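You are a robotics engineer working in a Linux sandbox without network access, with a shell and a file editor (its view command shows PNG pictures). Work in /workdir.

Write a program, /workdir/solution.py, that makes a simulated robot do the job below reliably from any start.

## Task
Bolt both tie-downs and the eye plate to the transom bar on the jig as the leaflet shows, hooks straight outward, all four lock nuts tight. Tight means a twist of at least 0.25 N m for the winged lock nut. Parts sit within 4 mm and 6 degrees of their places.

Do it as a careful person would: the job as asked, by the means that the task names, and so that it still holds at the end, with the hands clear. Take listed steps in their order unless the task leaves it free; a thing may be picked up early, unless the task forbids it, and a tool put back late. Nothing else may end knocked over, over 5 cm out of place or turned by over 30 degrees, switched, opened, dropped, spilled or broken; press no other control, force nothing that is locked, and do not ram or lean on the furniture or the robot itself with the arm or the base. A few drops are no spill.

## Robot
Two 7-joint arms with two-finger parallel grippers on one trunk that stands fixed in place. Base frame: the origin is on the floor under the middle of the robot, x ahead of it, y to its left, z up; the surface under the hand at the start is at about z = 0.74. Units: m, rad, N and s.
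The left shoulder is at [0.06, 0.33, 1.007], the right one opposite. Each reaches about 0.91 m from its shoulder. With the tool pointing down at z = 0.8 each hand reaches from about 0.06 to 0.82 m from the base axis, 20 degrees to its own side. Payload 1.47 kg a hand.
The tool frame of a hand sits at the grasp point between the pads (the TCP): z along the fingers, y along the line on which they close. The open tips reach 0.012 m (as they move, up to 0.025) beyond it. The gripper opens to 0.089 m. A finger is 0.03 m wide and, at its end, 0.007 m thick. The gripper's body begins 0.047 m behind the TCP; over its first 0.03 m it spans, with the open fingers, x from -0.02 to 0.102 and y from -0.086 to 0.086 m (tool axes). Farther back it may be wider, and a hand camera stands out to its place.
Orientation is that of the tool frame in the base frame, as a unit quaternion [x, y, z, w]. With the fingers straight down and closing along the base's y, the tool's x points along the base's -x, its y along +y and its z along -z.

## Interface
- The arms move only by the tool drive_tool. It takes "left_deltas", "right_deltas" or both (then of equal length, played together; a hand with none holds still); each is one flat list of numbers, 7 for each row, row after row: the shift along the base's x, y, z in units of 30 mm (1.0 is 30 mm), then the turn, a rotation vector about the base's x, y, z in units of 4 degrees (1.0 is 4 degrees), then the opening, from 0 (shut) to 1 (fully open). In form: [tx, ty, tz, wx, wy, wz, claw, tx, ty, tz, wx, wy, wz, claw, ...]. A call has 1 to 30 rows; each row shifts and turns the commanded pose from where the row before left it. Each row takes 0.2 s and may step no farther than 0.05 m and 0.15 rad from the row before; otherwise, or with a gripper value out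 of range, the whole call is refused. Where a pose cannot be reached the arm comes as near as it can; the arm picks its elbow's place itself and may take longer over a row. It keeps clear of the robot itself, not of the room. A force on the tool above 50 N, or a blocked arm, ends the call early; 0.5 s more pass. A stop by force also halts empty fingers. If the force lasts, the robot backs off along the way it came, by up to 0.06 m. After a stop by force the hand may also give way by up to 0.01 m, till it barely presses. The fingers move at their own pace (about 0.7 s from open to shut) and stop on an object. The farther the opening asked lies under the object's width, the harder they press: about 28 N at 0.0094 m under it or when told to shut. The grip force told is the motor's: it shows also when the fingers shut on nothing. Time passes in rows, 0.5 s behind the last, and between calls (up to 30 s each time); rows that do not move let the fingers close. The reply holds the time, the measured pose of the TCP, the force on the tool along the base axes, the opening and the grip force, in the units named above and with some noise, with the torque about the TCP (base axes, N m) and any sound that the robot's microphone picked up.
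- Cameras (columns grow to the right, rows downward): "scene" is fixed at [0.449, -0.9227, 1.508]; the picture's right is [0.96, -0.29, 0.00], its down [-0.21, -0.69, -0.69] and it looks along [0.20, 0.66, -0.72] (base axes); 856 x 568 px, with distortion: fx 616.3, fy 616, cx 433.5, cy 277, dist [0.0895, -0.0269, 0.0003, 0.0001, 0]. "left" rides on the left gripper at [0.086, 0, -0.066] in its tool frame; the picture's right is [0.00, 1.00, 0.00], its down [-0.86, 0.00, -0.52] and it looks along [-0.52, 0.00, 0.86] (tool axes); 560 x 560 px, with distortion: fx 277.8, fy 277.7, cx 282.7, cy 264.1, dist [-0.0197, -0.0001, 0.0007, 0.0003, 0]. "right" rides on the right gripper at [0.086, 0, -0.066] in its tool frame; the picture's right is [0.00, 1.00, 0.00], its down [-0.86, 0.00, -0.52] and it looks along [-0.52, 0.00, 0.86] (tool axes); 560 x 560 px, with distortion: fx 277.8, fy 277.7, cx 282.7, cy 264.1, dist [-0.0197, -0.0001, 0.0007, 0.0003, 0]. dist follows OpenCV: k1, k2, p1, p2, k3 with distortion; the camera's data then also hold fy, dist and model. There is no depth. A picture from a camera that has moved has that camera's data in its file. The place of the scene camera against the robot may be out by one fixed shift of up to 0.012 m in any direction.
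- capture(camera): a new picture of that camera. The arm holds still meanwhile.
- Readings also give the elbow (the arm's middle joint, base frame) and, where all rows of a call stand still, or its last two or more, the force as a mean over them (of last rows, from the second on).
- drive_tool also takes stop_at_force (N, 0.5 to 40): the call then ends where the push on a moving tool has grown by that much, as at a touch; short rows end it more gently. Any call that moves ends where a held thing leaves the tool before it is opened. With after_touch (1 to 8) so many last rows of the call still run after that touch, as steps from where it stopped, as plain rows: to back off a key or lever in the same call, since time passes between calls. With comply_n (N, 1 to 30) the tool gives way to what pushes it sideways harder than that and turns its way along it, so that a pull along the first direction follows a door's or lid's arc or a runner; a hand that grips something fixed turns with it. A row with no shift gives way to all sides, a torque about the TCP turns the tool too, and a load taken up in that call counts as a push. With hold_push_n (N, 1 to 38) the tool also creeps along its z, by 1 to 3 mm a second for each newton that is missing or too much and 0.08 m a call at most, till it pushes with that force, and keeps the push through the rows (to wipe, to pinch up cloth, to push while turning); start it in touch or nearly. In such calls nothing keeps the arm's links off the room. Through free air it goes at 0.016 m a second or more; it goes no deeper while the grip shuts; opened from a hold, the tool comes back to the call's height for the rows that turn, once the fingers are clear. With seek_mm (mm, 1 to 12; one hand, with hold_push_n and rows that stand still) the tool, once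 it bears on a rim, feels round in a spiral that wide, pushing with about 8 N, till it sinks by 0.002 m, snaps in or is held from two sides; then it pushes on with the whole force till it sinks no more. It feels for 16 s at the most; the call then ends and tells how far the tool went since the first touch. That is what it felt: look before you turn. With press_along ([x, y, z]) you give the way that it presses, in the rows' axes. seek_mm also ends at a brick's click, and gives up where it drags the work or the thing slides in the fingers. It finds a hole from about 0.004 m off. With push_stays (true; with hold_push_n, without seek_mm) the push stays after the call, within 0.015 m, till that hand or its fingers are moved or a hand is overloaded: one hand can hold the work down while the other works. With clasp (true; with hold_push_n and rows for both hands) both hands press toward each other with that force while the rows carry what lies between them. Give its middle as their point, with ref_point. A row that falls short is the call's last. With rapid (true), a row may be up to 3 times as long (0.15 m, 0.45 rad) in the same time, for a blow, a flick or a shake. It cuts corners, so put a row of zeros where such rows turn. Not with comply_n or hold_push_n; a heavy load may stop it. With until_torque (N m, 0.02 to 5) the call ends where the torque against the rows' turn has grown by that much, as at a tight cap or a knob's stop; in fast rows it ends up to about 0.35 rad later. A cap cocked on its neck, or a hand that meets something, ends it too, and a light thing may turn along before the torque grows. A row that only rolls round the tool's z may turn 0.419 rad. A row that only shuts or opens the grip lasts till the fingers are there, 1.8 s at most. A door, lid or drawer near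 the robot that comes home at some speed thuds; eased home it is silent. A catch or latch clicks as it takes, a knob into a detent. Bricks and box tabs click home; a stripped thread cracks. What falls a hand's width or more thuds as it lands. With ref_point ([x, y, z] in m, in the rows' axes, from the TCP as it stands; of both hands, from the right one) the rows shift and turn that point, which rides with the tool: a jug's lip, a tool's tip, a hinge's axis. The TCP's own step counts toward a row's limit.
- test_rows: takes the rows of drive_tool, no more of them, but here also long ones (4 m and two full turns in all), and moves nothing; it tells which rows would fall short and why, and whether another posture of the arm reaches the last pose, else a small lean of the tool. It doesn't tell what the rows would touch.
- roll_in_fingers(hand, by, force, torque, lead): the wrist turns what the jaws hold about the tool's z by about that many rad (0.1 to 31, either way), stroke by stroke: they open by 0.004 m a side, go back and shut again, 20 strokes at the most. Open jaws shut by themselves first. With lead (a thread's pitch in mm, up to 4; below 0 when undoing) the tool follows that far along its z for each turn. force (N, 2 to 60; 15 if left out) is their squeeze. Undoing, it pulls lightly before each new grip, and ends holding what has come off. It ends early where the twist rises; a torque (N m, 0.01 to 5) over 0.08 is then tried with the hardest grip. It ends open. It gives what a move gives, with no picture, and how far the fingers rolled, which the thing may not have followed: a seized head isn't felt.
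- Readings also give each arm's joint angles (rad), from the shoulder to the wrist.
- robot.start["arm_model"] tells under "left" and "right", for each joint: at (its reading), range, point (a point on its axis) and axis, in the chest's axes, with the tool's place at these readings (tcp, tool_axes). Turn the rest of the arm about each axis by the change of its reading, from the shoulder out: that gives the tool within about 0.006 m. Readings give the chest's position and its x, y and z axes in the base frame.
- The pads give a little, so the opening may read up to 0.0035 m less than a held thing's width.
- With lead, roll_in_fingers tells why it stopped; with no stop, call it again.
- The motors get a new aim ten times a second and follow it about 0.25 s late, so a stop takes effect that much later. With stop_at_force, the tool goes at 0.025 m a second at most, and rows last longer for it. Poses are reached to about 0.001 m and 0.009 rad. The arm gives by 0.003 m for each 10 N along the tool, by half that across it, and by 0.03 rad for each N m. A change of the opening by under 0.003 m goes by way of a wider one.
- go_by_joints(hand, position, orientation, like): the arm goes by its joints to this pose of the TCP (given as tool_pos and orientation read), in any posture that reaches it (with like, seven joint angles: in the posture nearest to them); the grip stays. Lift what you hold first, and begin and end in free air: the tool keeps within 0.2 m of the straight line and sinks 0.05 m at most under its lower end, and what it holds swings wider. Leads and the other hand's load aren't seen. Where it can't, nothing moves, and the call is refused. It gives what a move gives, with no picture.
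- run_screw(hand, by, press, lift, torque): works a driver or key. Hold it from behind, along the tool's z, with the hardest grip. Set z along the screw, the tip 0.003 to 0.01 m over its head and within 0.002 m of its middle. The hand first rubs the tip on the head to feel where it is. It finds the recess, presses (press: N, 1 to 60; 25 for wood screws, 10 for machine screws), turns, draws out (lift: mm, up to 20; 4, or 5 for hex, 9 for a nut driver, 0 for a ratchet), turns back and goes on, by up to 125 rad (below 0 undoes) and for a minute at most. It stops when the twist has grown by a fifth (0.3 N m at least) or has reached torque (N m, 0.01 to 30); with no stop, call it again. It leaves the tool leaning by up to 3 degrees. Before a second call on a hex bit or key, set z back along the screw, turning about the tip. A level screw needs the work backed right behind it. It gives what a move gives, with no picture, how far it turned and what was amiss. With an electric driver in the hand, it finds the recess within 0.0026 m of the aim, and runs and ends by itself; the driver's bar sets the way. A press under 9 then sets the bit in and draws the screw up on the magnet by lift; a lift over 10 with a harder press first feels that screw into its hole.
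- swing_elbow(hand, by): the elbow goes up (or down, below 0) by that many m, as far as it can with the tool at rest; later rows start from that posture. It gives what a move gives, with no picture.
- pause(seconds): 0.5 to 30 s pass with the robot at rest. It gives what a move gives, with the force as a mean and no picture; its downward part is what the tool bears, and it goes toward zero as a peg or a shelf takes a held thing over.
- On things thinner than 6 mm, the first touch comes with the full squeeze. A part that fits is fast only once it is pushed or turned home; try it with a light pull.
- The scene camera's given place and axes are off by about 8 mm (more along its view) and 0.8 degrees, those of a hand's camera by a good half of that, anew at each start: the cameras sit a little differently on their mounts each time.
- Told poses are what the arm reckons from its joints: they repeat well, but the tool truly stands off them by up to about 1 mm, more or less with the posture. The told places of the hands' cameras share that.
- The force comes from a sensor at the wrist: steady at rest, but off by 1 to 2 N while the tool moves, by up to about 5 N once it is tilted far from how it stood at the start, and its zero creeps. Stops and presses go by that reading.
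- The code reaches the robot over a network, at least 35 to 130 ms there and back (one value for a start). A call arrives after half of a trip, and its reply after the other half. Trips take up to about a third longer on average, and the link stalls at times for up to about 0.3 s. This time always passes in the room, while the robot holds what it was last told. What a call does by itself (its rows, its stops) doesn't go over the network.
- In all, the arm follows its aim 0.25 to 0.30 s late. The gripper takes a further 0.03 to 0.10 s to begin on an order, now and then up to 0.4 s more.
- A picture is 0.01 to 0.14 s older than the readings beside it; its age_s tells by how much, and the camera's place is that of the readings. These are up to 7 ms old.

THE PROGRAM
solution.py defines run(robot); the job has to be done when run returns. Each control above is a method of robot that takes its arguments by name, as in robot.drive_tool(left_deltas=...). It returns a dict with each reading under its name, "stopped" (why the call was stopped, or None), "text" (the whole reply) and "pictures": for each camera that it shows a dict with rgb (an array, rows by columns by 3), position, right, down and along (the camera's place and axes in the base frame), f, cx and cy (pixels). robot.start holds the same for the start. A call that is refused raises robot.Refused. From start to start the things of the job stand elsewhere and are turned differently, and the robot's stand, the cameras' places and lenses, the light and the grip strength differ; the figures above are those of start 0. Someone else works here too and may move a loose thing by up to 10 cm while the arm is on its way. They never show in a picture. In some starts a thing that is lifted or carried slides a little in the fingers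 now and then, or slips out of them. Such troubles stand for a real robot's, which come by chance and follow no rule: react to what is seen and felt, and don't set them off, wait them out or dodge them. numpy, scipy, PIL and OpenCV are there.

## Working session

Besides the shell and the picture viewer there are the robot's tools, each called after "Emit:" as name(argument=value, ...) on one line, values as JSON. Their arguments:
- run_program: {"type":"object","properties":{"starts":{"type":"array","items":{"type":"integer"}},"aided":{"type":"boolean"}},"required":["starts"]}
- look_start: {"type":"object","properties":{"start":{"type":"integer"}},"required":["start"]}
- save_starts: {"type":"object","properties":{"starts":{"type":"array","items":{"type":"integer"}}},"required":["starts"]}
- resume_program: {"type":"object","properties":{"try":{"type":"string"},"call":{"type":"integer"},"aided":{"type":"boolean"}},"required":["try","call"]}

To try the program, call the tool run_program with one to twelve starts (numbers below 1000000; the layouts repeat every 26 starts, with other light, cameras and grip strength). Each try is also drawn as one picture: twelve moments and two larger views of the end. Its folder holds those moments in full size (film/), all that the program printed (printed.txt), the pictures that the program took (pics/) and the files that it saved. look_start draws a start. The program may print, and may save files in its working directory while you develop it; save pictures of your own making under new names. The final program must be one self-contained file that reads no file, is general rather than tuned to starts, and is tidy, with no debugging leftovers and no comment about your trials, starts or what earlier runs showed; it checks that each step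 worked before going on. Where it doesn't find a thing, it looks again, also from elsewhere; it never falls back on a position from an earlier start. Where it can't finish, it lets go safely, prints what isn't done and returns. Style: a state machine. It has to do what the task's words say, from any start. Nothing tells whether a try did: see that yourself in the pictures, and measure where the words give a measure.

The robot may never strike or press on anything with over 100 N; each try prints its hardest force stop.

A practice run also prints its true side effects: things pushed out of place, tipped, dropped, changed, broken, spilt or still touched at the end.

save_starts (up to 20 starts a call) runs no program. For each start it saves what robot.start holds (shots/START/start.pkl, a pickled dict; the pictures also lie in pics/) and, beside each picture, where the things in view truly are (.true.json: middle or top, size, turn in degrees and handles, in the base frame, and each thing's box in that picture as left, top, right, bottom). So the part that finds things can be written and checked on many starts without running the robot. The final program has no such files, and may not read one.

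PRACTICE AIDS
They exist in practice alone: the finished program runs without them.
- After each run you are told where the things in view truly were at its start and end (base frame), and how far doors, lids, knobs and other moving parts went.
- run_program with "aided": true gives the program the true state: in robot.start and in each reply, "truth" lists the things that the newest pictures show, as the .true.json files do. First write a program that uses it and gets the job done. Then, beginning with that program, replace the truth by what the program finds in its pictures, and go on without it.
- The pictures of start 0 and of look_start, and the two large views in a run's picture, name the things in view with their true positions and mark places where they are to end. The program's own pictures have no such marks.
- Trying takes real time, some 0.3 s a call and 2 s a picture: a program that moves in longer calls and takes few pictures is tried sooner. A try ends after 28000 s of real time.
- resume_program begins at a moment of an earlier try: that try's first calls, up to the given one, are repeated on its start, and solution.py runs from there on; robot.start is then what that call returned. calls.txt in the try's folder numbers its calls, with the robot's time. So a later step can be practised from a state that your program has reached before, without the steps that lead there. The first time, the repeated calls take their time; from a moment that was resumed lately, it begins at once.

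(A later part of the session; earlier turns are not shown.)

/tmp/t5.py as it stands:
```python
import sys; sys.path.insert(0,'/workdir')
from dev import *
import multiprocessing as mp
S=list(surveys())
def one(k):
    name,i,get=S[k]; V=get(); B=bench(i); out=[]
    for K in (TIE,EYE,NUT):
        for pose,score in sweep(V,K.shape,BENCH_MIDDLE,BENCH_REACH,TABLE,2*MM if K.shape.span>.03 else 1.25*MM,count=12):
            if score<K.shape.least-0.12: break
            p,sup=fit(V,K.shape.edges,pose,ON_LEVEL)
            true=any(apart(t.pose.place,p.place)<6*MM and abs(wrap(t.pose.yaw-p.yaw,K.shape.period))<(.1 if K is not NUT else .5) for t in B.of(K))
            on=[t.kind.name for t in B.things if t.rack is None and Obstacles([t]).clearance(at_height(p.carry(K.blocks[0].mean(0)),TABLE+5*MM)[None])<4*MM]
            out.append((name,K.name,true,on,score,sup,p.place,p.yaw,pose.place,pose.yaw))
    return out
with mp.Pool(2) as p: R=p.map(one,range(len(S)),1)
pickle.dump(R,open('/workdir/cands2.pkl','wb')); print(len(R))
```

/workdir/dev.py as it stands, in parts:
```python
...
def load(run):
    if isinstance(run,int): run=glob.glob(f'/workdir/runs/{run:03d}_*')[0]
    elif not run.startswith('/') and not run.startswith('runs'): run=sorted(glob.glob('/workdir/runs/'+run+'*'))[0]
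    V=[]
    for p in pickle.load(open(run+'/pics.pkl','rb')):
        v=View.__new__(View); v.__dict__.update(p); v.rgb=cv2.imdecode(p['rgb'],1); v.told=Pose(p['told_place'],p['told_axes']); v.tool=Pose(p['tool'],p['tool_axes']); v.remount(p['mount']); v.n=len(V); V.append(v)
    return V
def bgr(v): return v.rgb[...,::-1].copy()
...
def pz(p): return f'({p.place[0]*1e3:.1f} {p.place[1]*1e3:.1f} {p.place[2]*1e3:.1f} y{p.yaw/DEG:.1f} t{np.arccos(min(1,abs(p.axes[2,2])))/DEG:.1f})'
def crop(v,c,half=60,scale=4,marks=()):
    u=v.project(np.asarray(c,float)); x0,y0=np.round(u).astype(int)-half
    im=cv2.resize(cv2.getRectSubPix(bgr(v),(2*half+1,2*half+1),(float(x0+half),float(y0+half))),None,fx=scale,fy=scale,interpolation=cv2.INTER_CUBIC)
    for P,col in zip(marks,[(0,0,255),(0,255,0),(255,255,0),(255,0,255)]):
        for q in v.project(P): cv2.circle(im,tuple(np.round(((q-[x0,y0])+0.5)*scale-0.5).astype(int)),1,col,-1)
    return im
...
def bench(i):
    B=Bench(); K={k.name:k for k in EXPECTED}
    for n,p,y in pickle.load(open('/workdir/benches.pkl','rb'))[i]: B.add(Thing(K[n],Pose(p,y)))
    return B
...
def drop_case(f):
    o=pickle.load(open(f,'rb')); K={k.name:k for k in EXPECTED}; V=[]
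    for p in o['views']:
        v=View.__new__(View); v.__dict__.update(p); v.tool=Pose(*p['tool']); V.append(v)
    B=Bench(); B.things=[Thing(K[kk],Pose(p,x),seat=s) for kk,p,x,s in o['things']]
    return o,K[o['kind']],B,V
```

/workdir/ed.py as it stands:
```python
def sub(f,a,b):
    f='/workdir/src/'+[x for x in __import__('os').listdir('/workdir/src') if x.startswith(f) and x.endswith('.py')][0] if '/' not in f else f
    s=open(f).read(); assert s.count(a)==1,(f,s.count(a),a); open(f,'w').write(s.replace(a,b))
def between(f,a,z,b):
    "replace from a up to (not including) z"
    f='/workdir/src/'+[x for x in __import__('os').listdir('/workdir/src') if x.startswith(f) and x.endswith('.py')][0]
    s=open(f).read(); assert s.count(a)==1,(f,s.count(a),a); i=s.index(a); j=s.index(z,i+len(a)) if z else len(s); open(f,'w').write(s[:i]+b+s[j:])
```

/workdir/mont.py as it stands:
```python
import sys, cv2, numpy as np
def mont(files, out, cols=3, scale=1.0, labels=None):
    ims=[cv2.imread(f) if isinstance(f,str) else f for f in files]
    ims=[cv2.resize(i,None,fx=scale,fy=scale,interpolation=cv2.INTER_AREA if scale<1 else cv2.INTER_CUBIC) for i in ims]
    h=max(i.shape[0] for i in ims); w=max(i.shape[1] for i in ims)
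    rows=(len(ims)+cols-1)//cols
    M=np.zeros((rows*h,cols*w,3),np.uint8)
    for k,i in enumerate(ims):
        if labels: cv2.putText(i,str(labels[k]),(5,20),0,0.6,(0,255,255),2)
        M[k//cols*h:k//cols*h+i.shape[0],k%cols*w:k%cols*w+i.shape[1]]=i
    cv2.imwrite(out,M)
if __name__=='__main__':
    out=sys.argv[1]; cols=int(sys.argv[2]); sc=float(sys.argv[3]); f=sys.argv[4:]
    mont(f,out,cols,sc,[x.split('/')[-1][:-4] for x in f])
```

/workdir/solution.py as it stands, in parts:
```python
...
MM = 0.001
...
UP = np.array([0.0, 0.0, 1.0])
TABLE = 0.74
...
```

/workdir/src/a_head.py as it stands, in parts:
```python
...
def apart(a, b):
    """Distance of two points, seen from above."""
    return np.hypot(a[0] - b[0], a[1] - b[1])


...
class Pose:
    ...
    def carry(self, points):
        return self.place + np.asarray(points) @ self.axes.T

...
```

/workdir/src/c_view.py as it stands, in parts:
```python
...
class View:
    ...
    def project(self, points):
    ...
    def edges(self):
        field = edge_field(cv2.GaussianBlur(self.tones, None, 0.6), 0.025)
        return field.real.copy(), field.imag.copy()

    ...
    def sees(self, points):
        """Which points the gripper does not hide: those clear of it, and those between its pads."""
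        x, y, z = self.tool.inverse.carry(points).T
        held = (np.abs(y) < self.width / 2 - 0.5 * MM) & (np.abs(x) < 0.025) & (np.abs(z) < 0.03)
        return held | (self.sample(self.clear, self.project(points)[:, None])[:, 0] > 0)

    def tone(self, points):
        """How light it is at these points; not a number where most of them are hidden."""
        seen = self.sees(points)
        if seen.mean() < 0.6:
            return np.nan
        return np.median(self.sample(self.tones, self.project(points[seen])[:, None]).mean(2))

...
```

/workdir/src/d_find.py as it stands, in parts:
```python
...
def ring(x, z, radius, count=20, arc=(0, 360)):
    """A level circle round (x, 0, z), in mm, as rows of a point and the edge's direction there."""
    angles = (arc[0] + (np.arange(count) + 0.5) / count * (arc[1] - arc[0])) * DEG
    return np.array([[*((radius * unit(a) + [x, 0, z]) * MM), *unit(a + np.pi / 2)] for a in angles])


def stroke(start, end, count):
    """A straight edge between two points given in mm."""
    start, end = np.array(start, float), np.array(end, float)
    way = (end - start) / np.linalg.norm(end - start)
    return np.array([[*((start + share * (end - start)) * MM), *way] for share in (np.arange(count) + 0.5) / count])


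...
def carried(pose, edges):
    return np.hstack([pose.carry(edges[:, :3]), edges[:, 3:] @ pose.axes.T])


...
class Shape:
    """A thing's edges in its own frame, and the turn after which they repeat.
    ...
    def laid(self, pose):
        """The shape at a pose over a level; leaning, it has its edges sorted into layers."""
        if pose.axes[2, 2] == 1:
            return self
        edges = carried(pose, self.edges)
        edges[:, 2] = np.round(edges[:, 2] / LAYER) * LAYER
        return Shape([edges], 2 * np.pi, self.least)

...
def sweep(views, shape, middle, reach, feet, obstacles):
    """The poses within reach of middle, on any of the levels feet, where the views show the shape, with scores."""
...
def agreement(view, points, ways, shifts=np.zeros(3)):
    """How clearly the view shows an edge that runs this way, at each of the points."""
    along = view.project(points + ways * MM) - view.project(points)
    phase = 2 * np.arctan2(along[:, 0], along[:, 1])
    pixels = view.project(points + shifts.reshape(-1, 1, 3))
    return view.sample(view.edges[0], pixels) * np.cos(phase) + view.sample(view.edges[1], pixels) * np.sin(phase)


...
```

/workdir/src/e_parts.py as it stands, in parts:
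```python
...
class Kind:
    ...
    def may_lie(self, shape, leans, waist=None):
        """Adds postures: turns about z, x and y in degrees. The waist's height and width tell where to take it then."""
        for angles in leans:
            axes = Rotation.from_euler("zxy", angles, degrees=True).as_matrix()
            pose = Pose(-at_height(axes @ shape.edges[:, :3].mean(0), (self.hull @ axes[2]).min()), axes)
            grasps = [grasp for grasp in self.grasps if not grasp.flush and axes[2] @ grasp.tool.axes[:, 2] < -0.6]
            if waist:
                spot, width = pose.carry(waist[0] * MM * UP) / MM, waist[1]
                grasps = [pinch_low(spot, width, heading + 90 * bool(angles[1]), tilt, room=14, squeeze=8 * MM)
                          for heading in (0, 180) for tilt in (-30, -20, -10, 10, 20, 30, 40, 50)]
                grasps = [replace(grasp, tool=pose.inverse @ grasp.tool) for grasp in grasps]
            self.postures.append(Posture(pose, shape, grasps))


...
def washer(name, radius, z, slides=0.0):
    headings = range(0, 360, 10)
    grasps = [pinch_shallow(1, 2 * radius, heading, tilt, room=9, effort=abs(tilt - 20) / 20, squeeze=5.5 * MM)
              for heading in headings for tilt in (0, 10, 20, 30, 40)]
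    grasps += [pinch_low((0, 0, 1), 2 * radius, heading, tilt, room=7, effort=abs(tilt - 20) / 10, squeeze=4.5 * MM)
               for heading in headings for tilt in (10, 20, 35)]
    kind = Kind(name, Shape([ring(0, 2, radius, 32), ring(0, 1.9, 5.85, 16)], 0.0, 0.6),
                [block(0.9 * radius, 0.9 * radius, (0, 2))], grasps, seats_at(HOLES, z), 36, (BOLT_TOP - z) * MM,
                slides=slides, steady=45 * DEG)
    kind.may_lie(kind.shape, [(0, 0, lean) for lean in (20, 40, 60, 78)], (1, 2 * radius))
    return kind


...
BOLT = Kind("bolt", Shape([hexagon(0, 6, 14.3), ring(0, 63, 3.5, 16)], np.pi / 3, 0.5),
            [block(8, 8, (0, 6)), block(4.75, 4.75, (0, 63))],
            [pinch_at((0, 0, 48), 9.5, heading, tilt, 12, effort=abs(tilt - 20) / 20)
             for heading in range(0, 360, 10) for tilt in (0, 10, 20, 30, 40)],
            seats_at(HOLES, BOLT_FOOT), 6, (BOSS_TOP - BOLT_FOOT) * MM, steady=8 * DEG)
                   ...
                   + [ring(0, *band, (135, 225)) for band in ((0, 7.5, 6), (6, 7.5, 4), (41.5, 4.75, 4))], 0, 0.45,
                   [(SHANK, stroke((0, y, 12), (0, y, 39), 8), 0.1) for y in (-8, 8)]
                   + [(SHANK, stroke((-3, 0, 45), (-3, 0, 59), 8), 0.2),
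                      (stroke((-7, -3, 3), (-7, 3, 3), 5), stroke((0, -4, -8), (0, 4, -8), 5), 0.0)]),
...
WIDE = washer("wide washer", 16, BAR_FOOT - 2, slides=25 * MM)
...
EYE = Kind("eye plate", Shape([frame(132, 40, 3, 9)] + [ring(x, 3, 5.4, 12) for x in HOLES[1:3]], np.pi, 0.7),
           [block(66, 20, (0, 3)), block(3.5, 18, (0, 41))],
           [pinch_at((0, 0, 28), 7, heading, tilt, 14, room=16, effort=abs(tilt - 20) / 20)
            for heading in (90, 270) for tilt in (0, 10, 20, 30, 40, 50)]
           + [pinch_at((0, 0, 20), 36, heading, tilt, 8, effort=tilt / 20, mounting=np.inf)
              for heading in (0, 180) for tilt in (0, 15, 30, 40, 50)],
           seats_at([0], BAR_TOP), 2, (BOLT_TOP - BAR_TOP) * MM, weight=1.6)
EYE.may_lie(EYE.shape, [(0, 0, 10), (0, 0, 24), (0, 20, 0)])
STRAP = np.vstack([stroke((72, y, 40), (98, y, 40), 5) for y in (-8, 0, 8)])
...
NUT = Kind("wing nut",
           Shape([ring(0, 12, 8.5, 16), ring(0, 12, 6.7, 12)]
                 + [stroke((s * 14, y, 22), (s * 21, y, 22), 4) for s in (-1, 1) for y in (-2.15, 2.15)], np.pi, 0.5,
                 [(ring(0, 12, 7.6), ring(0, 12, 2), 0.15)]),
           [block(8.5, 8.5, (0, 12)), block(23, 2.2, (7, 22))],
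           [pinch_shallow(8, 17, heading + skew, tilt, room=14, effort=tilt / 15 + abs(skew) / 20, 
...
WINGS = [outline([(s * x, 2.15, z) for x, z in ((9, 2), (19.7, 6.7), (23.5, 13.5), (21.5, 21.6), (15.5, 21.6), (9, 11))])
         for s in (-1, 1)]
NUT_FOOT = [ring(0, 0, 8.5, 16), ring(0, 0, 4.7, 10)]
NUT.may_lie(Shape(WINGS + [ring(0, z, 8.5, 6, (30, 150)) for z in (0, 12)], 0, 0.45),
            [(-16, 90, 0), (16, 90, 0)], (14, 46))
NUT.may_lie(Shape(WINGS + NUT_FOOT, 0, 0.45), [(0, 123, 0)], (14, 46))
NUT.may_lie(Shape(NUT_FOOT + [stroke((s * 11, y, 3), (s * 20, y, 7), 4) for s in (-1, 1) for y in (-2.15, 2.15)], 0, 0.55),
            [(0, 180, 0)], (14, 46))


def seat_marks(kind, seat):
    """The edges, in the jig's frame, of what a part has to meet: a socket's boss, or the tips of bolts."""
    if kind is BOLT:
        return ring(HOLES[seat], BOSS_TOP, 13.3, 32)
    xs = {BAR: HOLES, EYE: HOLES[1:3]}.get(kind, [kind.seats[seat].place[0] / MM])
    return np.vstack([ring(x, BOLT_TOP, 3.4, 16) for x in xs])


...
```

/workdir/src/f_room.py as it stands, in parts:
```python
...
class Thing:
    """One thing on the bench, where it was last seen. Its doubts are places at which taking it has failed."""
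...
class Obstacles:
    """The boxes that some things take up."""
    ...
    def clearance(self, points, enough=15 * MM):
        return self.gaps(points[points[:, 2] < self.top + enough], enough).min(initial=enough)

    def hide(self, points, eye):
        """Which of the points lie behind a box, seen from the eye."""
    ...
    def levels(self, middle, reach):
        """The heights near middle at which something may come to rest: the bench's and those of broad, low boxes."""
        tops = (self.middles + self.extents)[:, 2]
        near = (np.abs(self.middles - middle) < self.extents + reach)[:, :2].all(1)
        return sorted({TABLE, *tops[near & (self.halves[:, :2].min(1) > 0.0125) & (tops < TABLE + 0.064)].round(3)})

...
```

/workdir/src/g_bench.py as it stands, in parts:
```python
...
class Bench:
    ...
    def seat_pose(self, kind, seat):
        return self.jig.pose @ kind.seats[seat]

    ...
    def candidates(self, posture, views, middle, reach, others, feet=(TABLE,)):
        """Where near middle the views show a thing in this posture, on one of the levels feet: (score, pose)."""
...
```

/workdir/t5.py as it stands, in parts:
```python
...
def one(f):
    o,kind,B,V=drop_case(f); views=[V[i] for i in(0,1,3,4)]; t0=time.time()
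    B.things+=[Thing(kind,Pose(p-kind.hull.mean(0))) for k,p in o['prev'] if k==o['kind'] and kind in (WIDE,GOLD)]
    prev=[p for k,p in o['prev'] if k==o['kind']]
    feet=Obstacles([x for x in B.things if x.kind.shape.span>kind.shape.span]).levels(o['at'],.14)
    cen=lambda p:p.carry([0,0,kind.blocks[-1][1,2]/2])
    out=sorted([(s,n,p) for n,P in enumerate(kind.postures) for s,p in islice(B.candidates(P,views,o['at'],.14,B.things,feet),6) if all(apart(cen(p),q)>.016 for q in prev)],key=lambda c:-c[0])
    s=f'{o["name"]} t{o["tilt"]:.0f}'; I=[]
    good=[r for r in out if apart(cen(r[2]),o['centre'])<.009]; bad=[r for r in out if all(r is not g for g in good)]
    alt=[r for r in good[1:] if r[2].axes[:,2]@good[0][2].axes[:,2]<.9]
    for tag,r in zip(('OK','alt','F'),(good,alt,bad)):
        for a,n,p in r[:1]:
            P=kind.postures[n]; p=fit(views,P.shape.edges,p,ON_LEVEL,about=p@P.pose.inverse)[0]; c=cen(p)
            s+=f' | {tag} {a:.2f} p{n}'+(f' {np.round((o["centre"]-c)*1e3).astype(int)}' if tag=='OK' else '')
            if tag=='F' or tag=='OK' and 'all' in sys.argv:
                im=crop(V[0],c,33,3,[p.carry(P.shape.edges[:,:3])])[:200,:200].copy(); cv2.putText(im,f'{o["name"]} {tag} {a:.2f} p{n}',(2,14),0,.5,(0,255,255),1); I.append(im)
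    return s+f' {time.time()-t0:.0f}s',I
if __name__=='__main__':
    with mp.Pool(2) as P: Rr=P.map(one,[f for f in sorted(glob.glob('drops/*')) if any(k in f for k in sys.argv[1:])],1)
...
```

View /workdir/view/a.png

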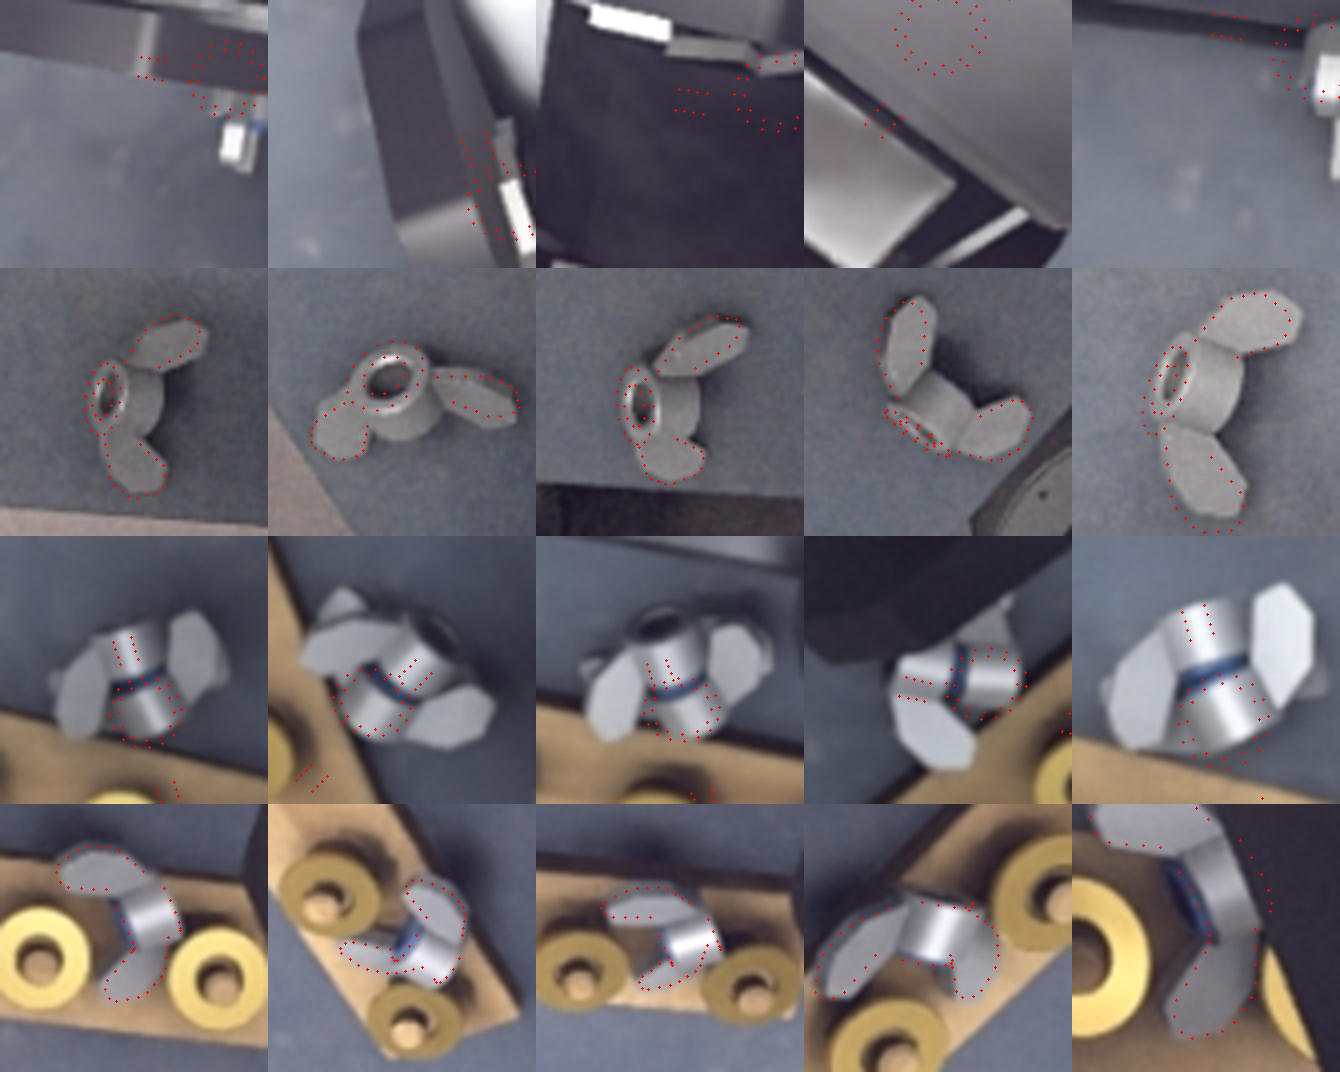

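```bash
cd /workdir; export OMP_NUM_THREADS=1; cat > e1.py <<'E'
from ed import *
sub('c_','''"""How light it is at these points; not a number where most of them are hidden."""''','''"""How light these points are in blue, which tells steel from wood; not a number where most are hidden."""''')
sub('c_','''self.project(points[seen])[:, None]).mean(2))''','''self.project(points[seen])[:, None])[..., 2])''')
between('e_','''NUT_FOOT = ''','''

def seat_marks''','''NUT_FOOT = [ring(0, 0, 8.5, 16), ring(0, 0, 4.7, 10)]
BLADES = [(stroke((s * 15, 2.15, 8), (s * 19, 2.15, 19), 5), stroke((s * 27, 0, 8), (s * 27, 0, 22), 5), -9) for s in (-1, 1)]
NUT.may_lie(Shape(WINGS + [ring(0, z, 8.5, 6, (30, 150)) for z in (0, 12)], 0, 0.42, BLADES),
            [(-16, 90, 0), (16, 90, 0)], (14, 46))
NUT.may_lie(Shape(WINGS + NUT_FOOT, 0, 0.42, BLADES), [(0, 123, 0)], (14, 46))
NUT.may_lie(Shape(NUT_FOOT + [stroke((s * 11, y, 3), (s * 20, y, 7), 4) for s in (-1, 1) for y in (-2.15, 2.15)], 0, 0.55),
            [(0, 180, 0)], (14, 46))
''')
E
python3 e1.py
python3 - <<'E'
s=open('t5.py').read()
s=s.replace("""            s+=f' | {tag} {a:.2f} p{n}'""","""            cs=[np.nanmedian([v.tone(p.carry(a[:,:3]))-v.tone(p.carry(b[:,:3])) for v in views]) for a,b,_ in P.shape.contrasts]
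            s+=f' | {tag} {a:.2f} p{n} {np.round(cs,2)}'""").replace("+f' {time.time()-t0:.0f}s'","")
open('t5.py','w').write(s)
E
time python3 t5.py bolt wing 2>&1 | grep -v Warn
```

```text
30.0 t123 | OK 0.65 p3 [0.22 0.24] [0 0 2] | F 0.44 p1 [0.35 0.08]
30.1 t0 | OK 0.84 p0 [0.8] [-1 -2 -1] | alt 0.55 p4 [] | F 0.44 p1 [-0.06 0.03]
30.2 t0 | OK 0.73 p0 [0.72] [1 2 -1]
30.3 t0 | OK 0.78 p0 [0.76] [0 0 -1] | F 0.44 p1 [0.34 0.26]
31.0 t99 | OK 0.57 p2 [0.35 0.42 0.49 0.27] [0 1 -3]
31.1 t82 | OK 0.62 p1 [0.28 0.2 0.27 0.41] [0 1 -1]
31.2 t0
31.3 t93 | OK 0.69 p2 [0.05 0.29 0.21 0.56] [1 -3 -1]
31.4 t0 | OK 0.74 p0 [0.76] [0 -1 1] | F 0.42 p2 [0.08 -0.28]
31.5 t90 | OK 0.58 p1 [0.73 0.19] [-6 -4 -5] | F 0.43 p2 [0.  0.11]
31.6 t0 | OK 0.78 p0 [0.79] [1 0 1] | F 0.52 p2 [0.46 0.44]
33.0 t90 | OK 0.51 p1 [0.58 0.46] [2 3 -1] | alt 0.47 p2 [0.48 0.52] | F 0.44 p1 [0.09 -0.04]
33.1 t0 | OK 0.71 p0 [0.74] [0 0 -1] | F 0.45 p1 [0.08 0.06]
33.2 t0 | OK 0.81 p0 [0.8] [-1 1 -1] | F 0.43 p1 [-0.01 0.07]
34.0 t93 | OK 0.65 p2 [0.44 0.39 0.47 0.52] [-1 -1 -1]
34.1 t0
34.2 t104 | OK 0.59 p3 [0.45 0.34 0.29 0.18] [2 -2 0]
34.3 t93 | OK 0.62 p2 [0.43 0.46 0.49 0.54] [-1 -2 -1]
34.4 t0 | OK 0.81 p0 [0.85] [0 0 1] | F 0.43 p1 [-0.01 0.05]
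34.5 t90 | OK 0.72 p1 [0.66 0.39] [4 1 1] | F 0.45 p1 [0.08 0.05]
34.6 t90 | OK 0.72 p2 [0.41 0.4 ] [0 3 -1] | F 0.44 p1 [0.02 0.05]
34.7 t180 | OK 0.85 p4 [] [-3 -3 -1] | F 0.42 p2 [-0.5 -0.16]
53.0 t0 | OK 0.78 p0 [0.6] [1 -1 -1] | F 0.45 p1 [-0.43 0.04]
53.1 t123 | F 0.50 p1 [-0.36 0.03]
53.2 t0 | OK 0.88 p0 [0.76] [-1 0 -1]
53.3 t0 | OK 0.80 p0 [0.84] [0 -1 -1] | alt 0.58 p4 []
65.0 t0 | OK 0.52 p0 [] [-2 0 0]
65.1 t84 | OK 0.61 p2 [0.53 0.64 0.34 0.55] [1 -2 3]
65.2 t0 | OK 0.56 p0 [] [0 0 -4]
65.3 t94 | OK 0.55 p2 [0.45 0.4 0.41 0.31] [4 0 -1]
65.4 t0 | OK 0.73 p0 [0.69] [1 1 1]
65.5 t90 | OK 0.70 p1 [0.57 0.27] [2 1 -1]
65.6 t90 | OK 0.73 p1 [0.29 0.28] [0 4 1] | F 0.47 p1 [-0.14 -0.22]
65.7 t123 | OK 0.48 p3 [0.18 0.27] [2 2 2] | alt 0.44 p2 [0.13 0.24] | F 0.44 p1 [0.22 0.19]
real	2m18.213s
user	4m2.891s
sys	0m27.028s
```

```bash
cd /workdir; export OMP_NUM_THREADS=1; python3 - <<'E'
from ed import *
sub('e_','5), -9) for s','5), 0.11) for s')
sub('e_','8), 0.1) for y in (-8, 8)]','8), 0.06) for y in (-8, 8)]')
sub('e_','(-3, 0, 59), 8), 0.2)','(-3, 0, 59), 8), 0.12)')
E
time python3 t5.py bolt wide gold eye all 2>&1 | grep -v Warn | sed 's/ \[\]//g'
```

```text
30.4 t180 | OK 0.98 p0 [1 2 0] | alt 0.75 p2 | F 0.63 p4
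30.5 t180 | OK 0.98 p0 [1 2 0] | alt 0.74 p2 | F 0.63 p4
30.6 t0 | OK 0.91 p0 [1 2 0] | alt 0.69 p2 | F 0.64 p4
30.7 t180 | OK 0.89 p0 [1 2 1] | alt 0.63 p2 | F 0.64 p4
31.0 t99 | OK 0.57 p2 [0.35 0.42 0.49 0.27] [0 1 -3]
31.1 t82 | OK 0.62 p1 [0.28 0.2 0.27 0.41] [0 1 -1]
31.2 t0
31.3 t93 | OK 0.69 p2 [0.05 0.29 0.21 0.56] [1 -3 -1]
31.7 t18 | OK 0.95 p1 [-1 1 0] | F 0.60 p4
31.8 t158 | OK 0.88 p1 [-1 0 1] | F 0.91 p0
33.3 t0 | OK 0.96 p0 [-1 1 0] | alt 0.74 p2 | F 0.67 p4
33.4 t0 | OK 0.86 p0 [-1 1 0] | alt 0.67 p2 | F 0.63 p4
33.5 t0 | F 0.64 p4
33.6 t0 | F 0.65 p4
34.0 t93 | OK 0.65 p2 [0.44 0.39 0.47 0.52] [-1 -1 -1]
34.10 t0 | OK 0.98 p0 [0 -1 0] | alt 0.64 p2 | F 0.61 p4
34.11 t0
34.12 t0 | F 0.63 p1
34.13 t0 | OK 0.78 p0 [2 -1 0] | F 0.83 p1
34.14 t0 | F 0.63 p4
34.15 t0 | F 0.82 p0
34.16 t27
34.1 t0
34.2 t104 | OK 0.59 p3 [0.45 0.34 0.29 0.18] [2 -2 0]
34.3 t93 | OK 0.62 p2 [0.43 0.46 0.49 0.54] [-1 -2 -1]
34.8 t23 | OK 0.87 p1 [0 -1 1]
34.9 t0 | F 0.62 p4
53.4 t0 | OK 0.92 p0 [-1 -1 0] | alt 0.70 p2 | F 0.65 p4
53.5 t0 | OK 0.90 p0 [0 -1 0] | alt 0.69 p2 | F 0.65 p4
53.6 t5 | OK 0.89 p0 [0 -1 1] | alt 0.71 p2 | F 0.65 p4
53.7 t0 | F 0.94 p1
65.0 t0 | OK 0.52 p0 [-2 0 0]
65.10 t0
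65.11 t0 | F 0.66 p1
65.12 t0 | OK 0.92 p0 [-1 0 0] | alt 0.74 p2 | F 0.65 p0
65.1 t84 | OK 0.61 p2 [0.53 0.64 0.34 0.55] [1 -2 3]
65.2 t0 | OK 0.56 p0 [0 0 -4]
65.3 t94 | OK 0.55 p2 [0.45 0.4 0.41 0.31] [4 0 -1]
65.8 t180 | OK 0.97 p0 [1 -1 0] | alt 0.60 p2
65.9 t0 | OK 0.98 p0 [1 -2 0] | alt 0.62 p2
real	2m49.896s
user	5m12.706s
sys	0m20.701s
```

View /workdir/view/a.png

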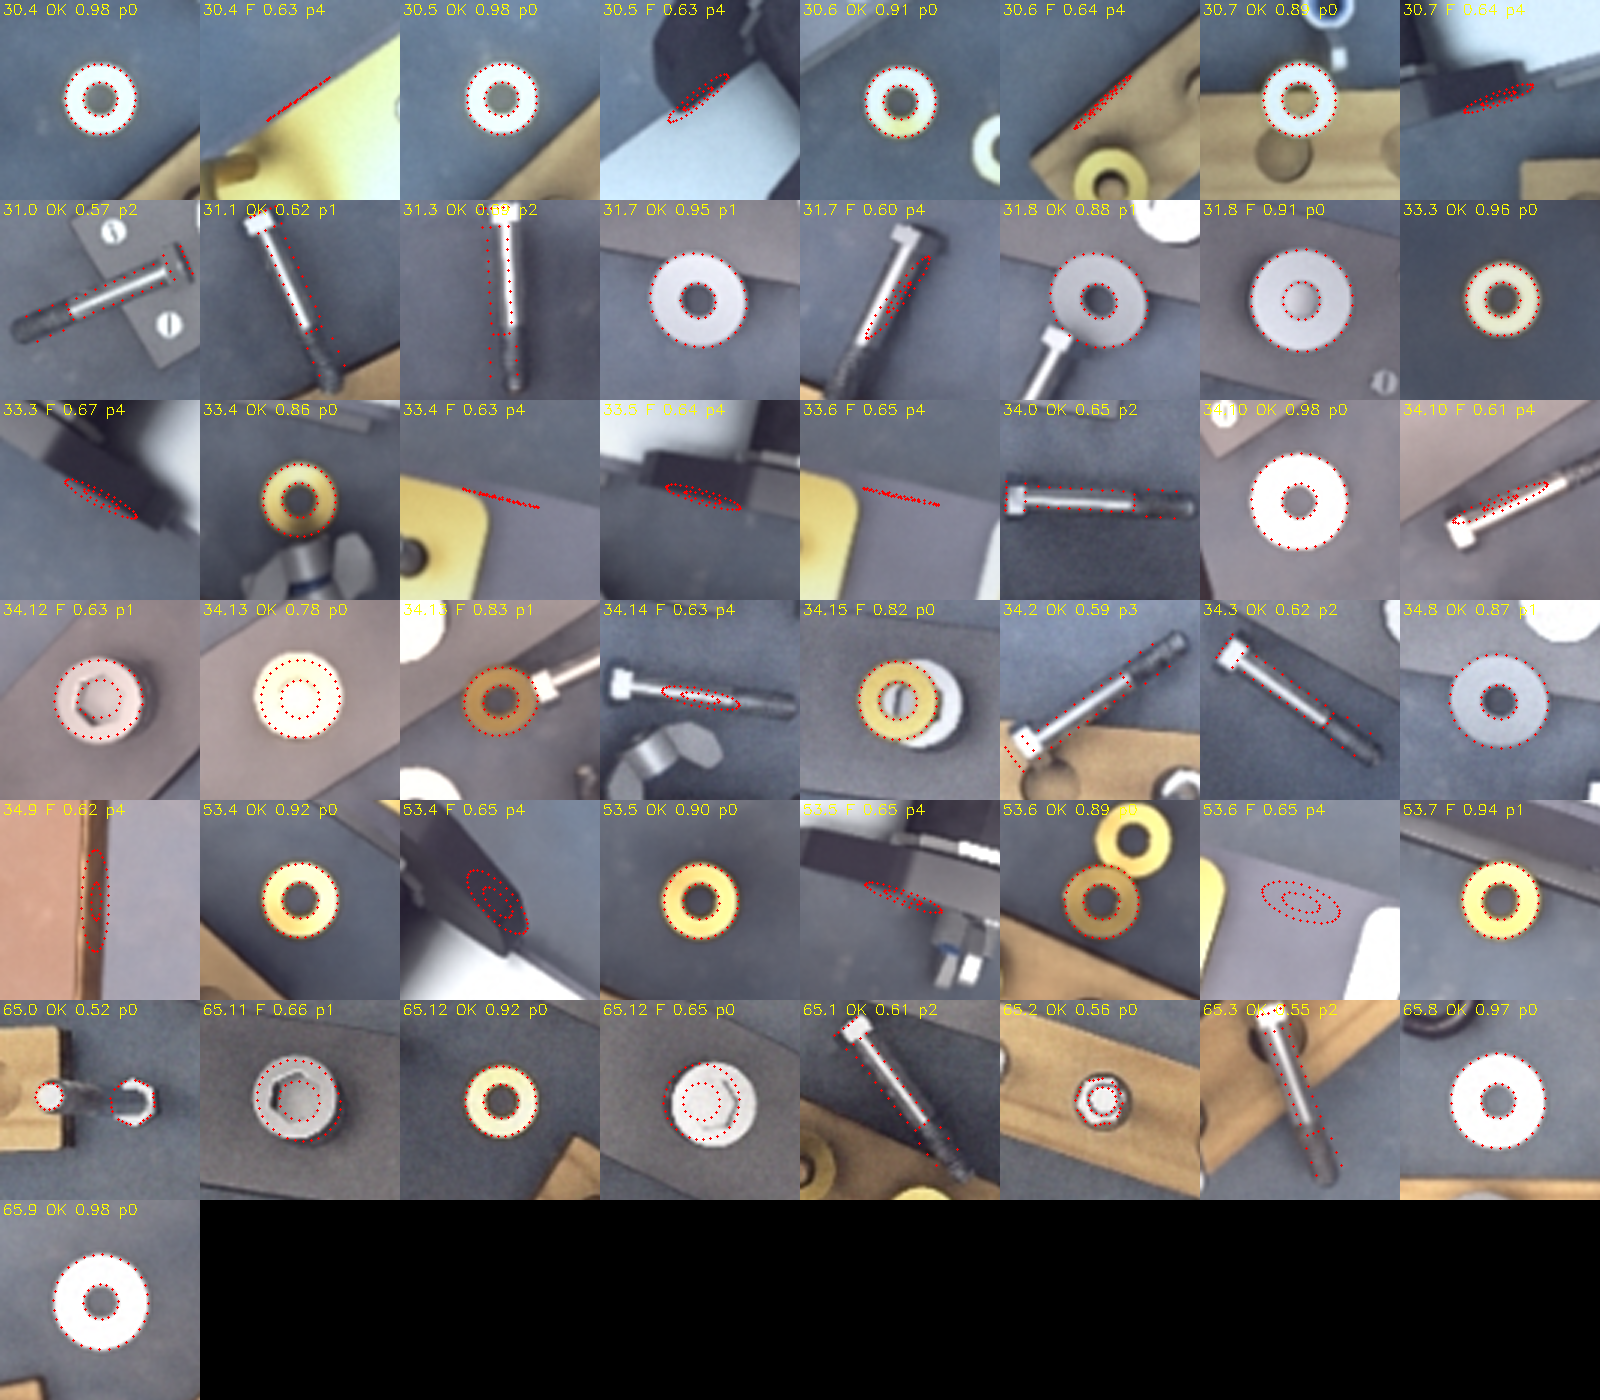

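```bash
cd /workdir; export OMP_NUM_THREADS=1; grep -n "SETBACK\|recover\|located" runs/025_start73/log.txt | head -5; grep -n "SETBACK\|recover\|located" runs/025_start87/log.txt | head -4;  grep -n "SETBACK\|recover\|located\|stopped" runs/017_start52/log.txt | head -4; cat > t.py <<'E'
from dev import *
o,kind,B,V=drop_case('drops/34.16_eye.pkl'); I=[crop(v,o['centre'],66,2) for v in V[:4]]
for r in ('025_start73','025_start87'):
    W=[v for v in load(r) if 'locate' in v.tag][:2]; print([v.n for v in W]); I+=[cv2.resize(bgr(v),(266,266)) for v in W]
    print([ (t['name'][:10],t['centre'],t['tilt'],t['yaw']) for t in W[-1].truth if t['tilt']>5])
mont(I,'view/a.png',4)
E
python3 t.py
```

```text
105:[174 292s] SETBACK ALIGN the part has slipped out of the fingers
106:[177 295s] recover False (652.5 -3.1 835.4 y42.0 t2.2) TRUE[ 21.5  39.1 -81.4] y81.0 t90
124:[239 397s] SETBACK SEARCH not found: wide washer
67:[115 192s] SETBACK ALIGN the part has slipped out of the fingers
68:[118 196s] recover False (556.6 -56.4 833.3 y84.7 t0.3) TRUE[ -31.5   13.4 -111.8] y55.3 t107
95:[180 295s] SETBACK SEARCH not found: bolt
151:[301 489s]   stopped: stopped in row 8 (right hand): the held thing left the tool; the commanded pose is now the measured one
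152:[301 489s] TROUBLE the right arm was stopped on its way: stopped in row 8 (right hand): the held thing left the tool; the commanded pose is now the measured one
[45, 46]
[('wide backi', [0.674, 0.036, 0.755], 90, -57.0)]
[32, 33]
[('short hex ', [0.525, -0.043, 0.753], 107, 140.0)]
```

View /workdir/view/a.png

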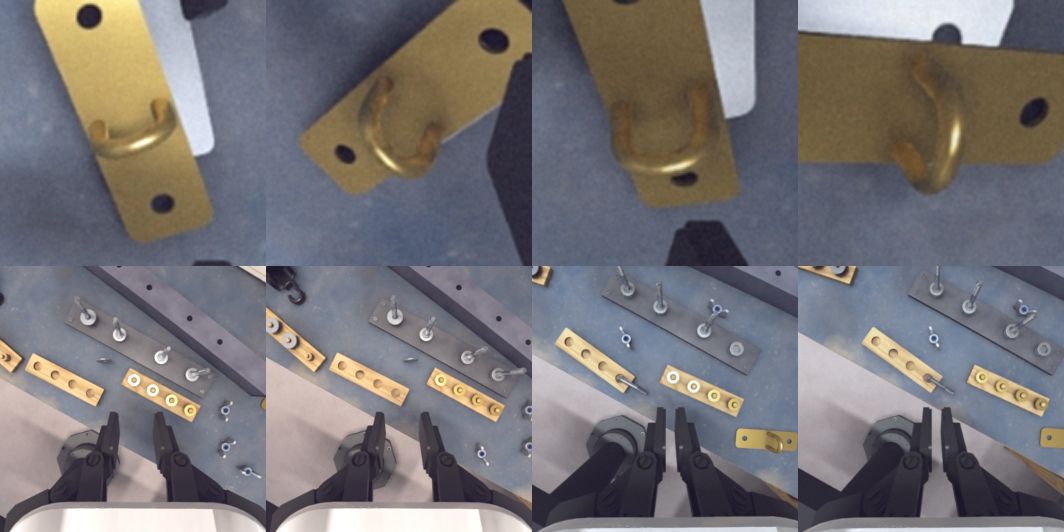

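```bash
cd /workdir; export OMP_NUM_THREADS=1; python3 - <<'E'
from ed import *
sub('e_','(20, 40, 60, 78)','(20, 40, 58, 75, 90)')
E
cat > t.py <<'E'
from dev import *
I=[]
o,kind,B,V=drop_case('drops/34.16_eye.pkl'); C=[(kind,B,[V[i] for i in(0,1,3,4)],o['centre'])]
for r,K,l,c in (('025_start73',WIDE,21,(.674,.036,.755)),('025_start87',BOLT,9,(.525,-.043,.753))):
    C.append((K,bench(l),[v for v in load(r) if 'locate' in v.tag][:2],np.array(c)))
for kind,B,views,c in C:
    O=Obstacles([t for t in B.things if t.kind is not kind]); R=[]
    for n,P in enumerate(kind.postures):
        sh=P.shape.laid(P.pose); sh=Shape([sh.edges],sh.period,0.2)
        R+=[(s,n,p@P.pose) for s,p in sweep(views,sh,c,.03,[TABLE,TABLE+.003],O)[:1]]
    print([(round(float(s),2),n,pz(p),round(O.clearance(p.carry(kind.postures[n].shape.edges[:,:3]))/MM)) for s,n,p in R])
    s,n,p=max(R,key=lambda r:r[0])
    I+=[crop(v,c,*((66,2) if kind is EYE else (33,4)),[p.carry(kind.postures[n].shape.edges[:,:3])])[:266,:266] for v in views]
mont(I,'view/a.png',4)
E
python3 t.py
```

```text
[(0.37, 0, '(701.0 -472.0 743.0 y24.5 t0.0)', -6), (0.5, 1, '(701.5 -473.8 754.5 y-157.8 t10.0)', -9), (0.54, 2, '(700.1 -469.5 769.8 y-156.0 t24.0)', 6), (0.48, 3, '(703.4 -470.9 749.8 y-156.6 t20.0)', -7)]
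[(0.21, 1, '(687.1 39.5 744.9 y162.4 t20.0)', 7), (0.3, 2, '(671.6 35.4 749.3 y28.2 t40.0)', 15), (0.43, 3, '(671.3 35.2 755.2 y28.2 t58.0)', 15), (0.57, 4, '(673.7 36.2 753.9 y35.3 t75.0)', 15), (0.78, 5, '(700.8 8.5 754.4 y0.0 t90.0)', 4)]
[(0.29, 0, '(510.0 -28.0 743.0 y45.0 t0.0)', -1), (0.59, 1, '(507.3 -38.0 747.9 y83.6 t82.0)', 1), (0.56, 2, '(507.3 -40.2 751.3 y-96.4 t87.0)', 0), (0.53, 3, '(508.8 -40.2 759.8 y-92.8 t76.0)', -2)]
```

View /workdir/view/a.png

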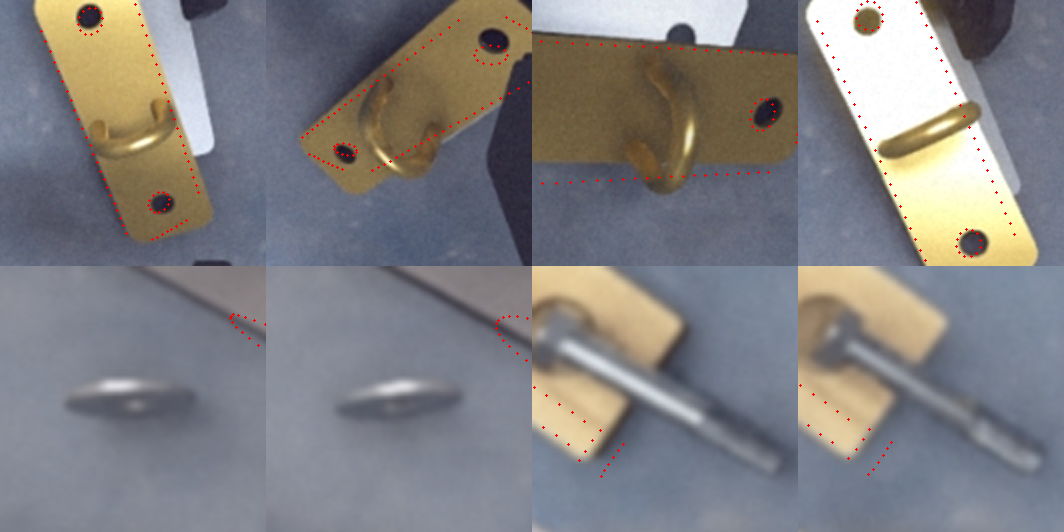

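```bash
cd /workdir; export OMP_NUM_THREADS=1; python3 - <<'E'
from ed import *
sub('e_','[(0, 0, 10), (0, 0, 24), (0, 20, 0)]','[(0, 18, 0)] + [(0, roll, pitch) for roll in (-15, 0, 15) for pitch in (11, 25)]')
sub('e_','''heading + 90 * bool(angles[1])''','''heading + 90 * bool(angles[1])''')
E
cat > t6.py <<'E'
from dev import *
import multiprocessing as mp
def clarity(views,edges,O):
    points,ways=np.hsplit(edges,2)
    sc=np.concatenate([agreement(v,points,ways)[0][v.sees(points)&~O.hide(points+2*MM*UP,v.place)] for v in views])
    return sc.sum()/max(len(sc),.4*len(views)*len(edges))
REAL={'r73_wide':('025_start73',WIDE,21,(.674,.036,.755),90),'r87_bolt':('025_start87',BOLT,9,(.525,-.043,.753),107)}
SKIP='33.5 33.6 34.11 34.12 34.13 34.14 34.15 34.9 53.7 65.10 65.11 31.2 34.1 65.2'.split()
def one(f):
    if f in REAL:
        r,kind,l,c,t=REAL[f]; B=bench(l); B.things=[x for x in B.things if x.kind not in (kind,BOLT)]; views=[v for v in load(r) if 'locate' in v.tag][:2]; o=dict(name=f,tilt=t,centre=np.array(c),at=np.array(c),prev=[],kind=kind.name)
        if kind is WIDE: B.things+=[Thing(WIDE,B.seat_pose(WIDE,s)) for s in range(4)]
    else: o,kind,B,V=drop_case(f); views=[V[i] for i in(0,1,3,4)]
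    if o['name'] in SKIP: return None,[]
    prev=[p for k,p in o['prev']]; O=Obstacles(B.things)
    feet=Obstacles([x for x in B.things if x.kind.shape.span>kind.shape.span]).levels(o['at'],.14)
    cen=lambda p:p.carry([0,0,kind.blocks[-1][1,2]/2])
    for P in kind.postures: P.shape.least=.42
    out=sorted([(clarity(views,carried(p,P.shape.edges),O),s,n,p) for n,P in enumerate(kind.postures) for s,p in islice(B.candidates(P,views,o['at'],.14,B.things,feet),40) if all(apart(cen(p),q)>.03 for q in prev) or apart(cen(p),o['centre'])<.009],key=lambda c:-c[0])
    s=f'{o["name"]} t{o["tilt"]:.0f}'; I=[]
    good=[r for r in out if apart(cen(r[3]),o['centre'])<.009]; bad=[r for r in out if apart(cen(r[3]),o['centre'])>.025]
    for tag,r in zip(('OK','F'),(good,bad)):
        for a,sw,n,p in r[:1]:
            P=kind.postures[n]; c=cen(p); s+=f' | {tag} {a:.2f} s{sw:.2f} p{n}'
            if tag=='F' and a>.45 or tag=='OK' and (f in REAL or kind is EYE):
                im=crop(views[0],c,*((66,1.5) if kind is EYE and 0 else (33,3)),[p.carry(P.shape.edges[:,:3])])[:200,:200].copy(); cv2.putText(im,f'{o["name"]} {tag} {a:.2f} p{n}',(2,14),0,.5,(0,255,255),1); I.append(im)
    return s,I
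if __name__=='__main__':
    with mp.Pool(2) as P: Rr=P.map(one,[f for k in sys.argv[1:] for f in sorted(glob.glob('drops/*'))+list(REAL) if k in f],1)
    print('\n'.join(s for s,_ in Rr if s))
    I=[i for _,I in Rr for i in I]
    if I: mont(I,'view/a.png',8)
E
time python3 t6.py bolt wide gold eye wing 2>&1 | grep -v Warn
```

```text
31.0 t99 | OK 0.56 s0.57 p2
31.1 t82 | OK 0.59 s0.62 p1
31.3 t93 | OK 0.71 s0.69 p2
34.0 t93 | OK 0.62 s0.65 p2
34.2 t104 | OK 0.57 s0.59 p3
34.3 t93 | OK 0.60 s0.62 p2
65.0 t0 | OK 0.52 s0.52 p0
65.1 t84 | OK 0.61 s0.59 p1
65.3 t94 | OK 0.55 s0.55 p2
r87_bolt t107
31.7 t18 | OK 0.95 s0.95 p1 | F 0.59 s0.68 p5
31.8 t158 | OK 0.90 s0.88 p1 | F 0.88 s0.91 p0
34.10 t0 | OK 0.98 s0.98 p0 | F 0.75 s0.55 p4
34.8 t23 | OK 0.87 s0.87 p1 | F 0.58 s0.46 p4
65.8 t180 | OK 0.97 s0.97 p0 | F 0.58 s0.45 p4
65.9 t0 | OK 0.98 s0.98 p0 | F 0.68 s0.50 p4
r73_wide t90 | OK 0.70 s0.57 p4 | F 0.95 s0.60 p4
30.4 t180 | OK 0.98 s0.98 p0 | F 0.75 s0.55 p4
30.5 t180 | OK 0.98 s0.98 p0 | F 0.77 s0.53 p4
30.6 t0 | OK 0.93 s0.91 p0 | F 0.75 s0.88 p5
30.7 t180 | OK 0.88 s0.89 p0 | F 0.68 s0.94 p5
33.3 t0 | OK 0.96 s0.96 p0 | F 0.74 s0.88 p5
33.4 t0 | OK 0.89 s0.86 p0 | F 0.73 s0.94 p5
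53.4 t0 | OK 0.94 s0.92 p0 | F 0.66 s0.48 p4
53.5 t0 | OK 0.92 s0.90 p0 | F 0.73 s0.93 p5
53.6 t5 | OK 0.88 s0.89 p0 | F 0.73 s0.89 p5
65.12 t0 | OK 0.93 s0.92 p0 | F 0.69 s0.87 p5
34.16 t27 | OK 0.48 s0.59 p7 | F 0.43 s0.50 p6
30.0 t123 | OK 0.71 s0.65 p3
30.1 t0 | OK 0.79 s0.84 p0
30.2 t0 | OK 0.72 s0.73 p0
30.3 t0 | OK 0.81 s0.78 p0
31.4 t0 | OK 0.73 s0.74 p0
31.5 t90 | OK 0.62 s0.58 p1
31.6 t0 | OK 0.75 s0.78 p0 | F 0.58 s0.51 p3
33.0 t90 | OK 0.49 s0.51 p1
33.1 t0 | OK 0.73 s0.71 p0
33.2 t0 | OK 0.81 s0.81 p0
34.4 t0 | OK 0.81 s0.81 p0
34.5 t90 | OK 0.73 s0.72 p1
34.6 t90 | OK 0.71 s0.72 p2
34.7 t180 | OK 0.85 s0.85 p4
53.0 t0 | OK 0.80 s0.78 p0 | F 0.23 s0.43 p4
53.1 t123 | F 0.42 s0.42 p4
53.2 t0 | OK 0.84 s0.88 p0
53.3 t0 | OK 0.80 s0.80 p0 | F 0.24 s0.49 p0
65.4 t0 | OK 0.73 s0.73 p0
65.5 t90 | OK 0.68 s0.70 p1
65.6 t90 | OK 0.74 s0.73 p1
65.7 t123 | OK 0.46 s0.48 p3
real	3m40.908s
user	7m3.807s
sys	0m4.113s
```

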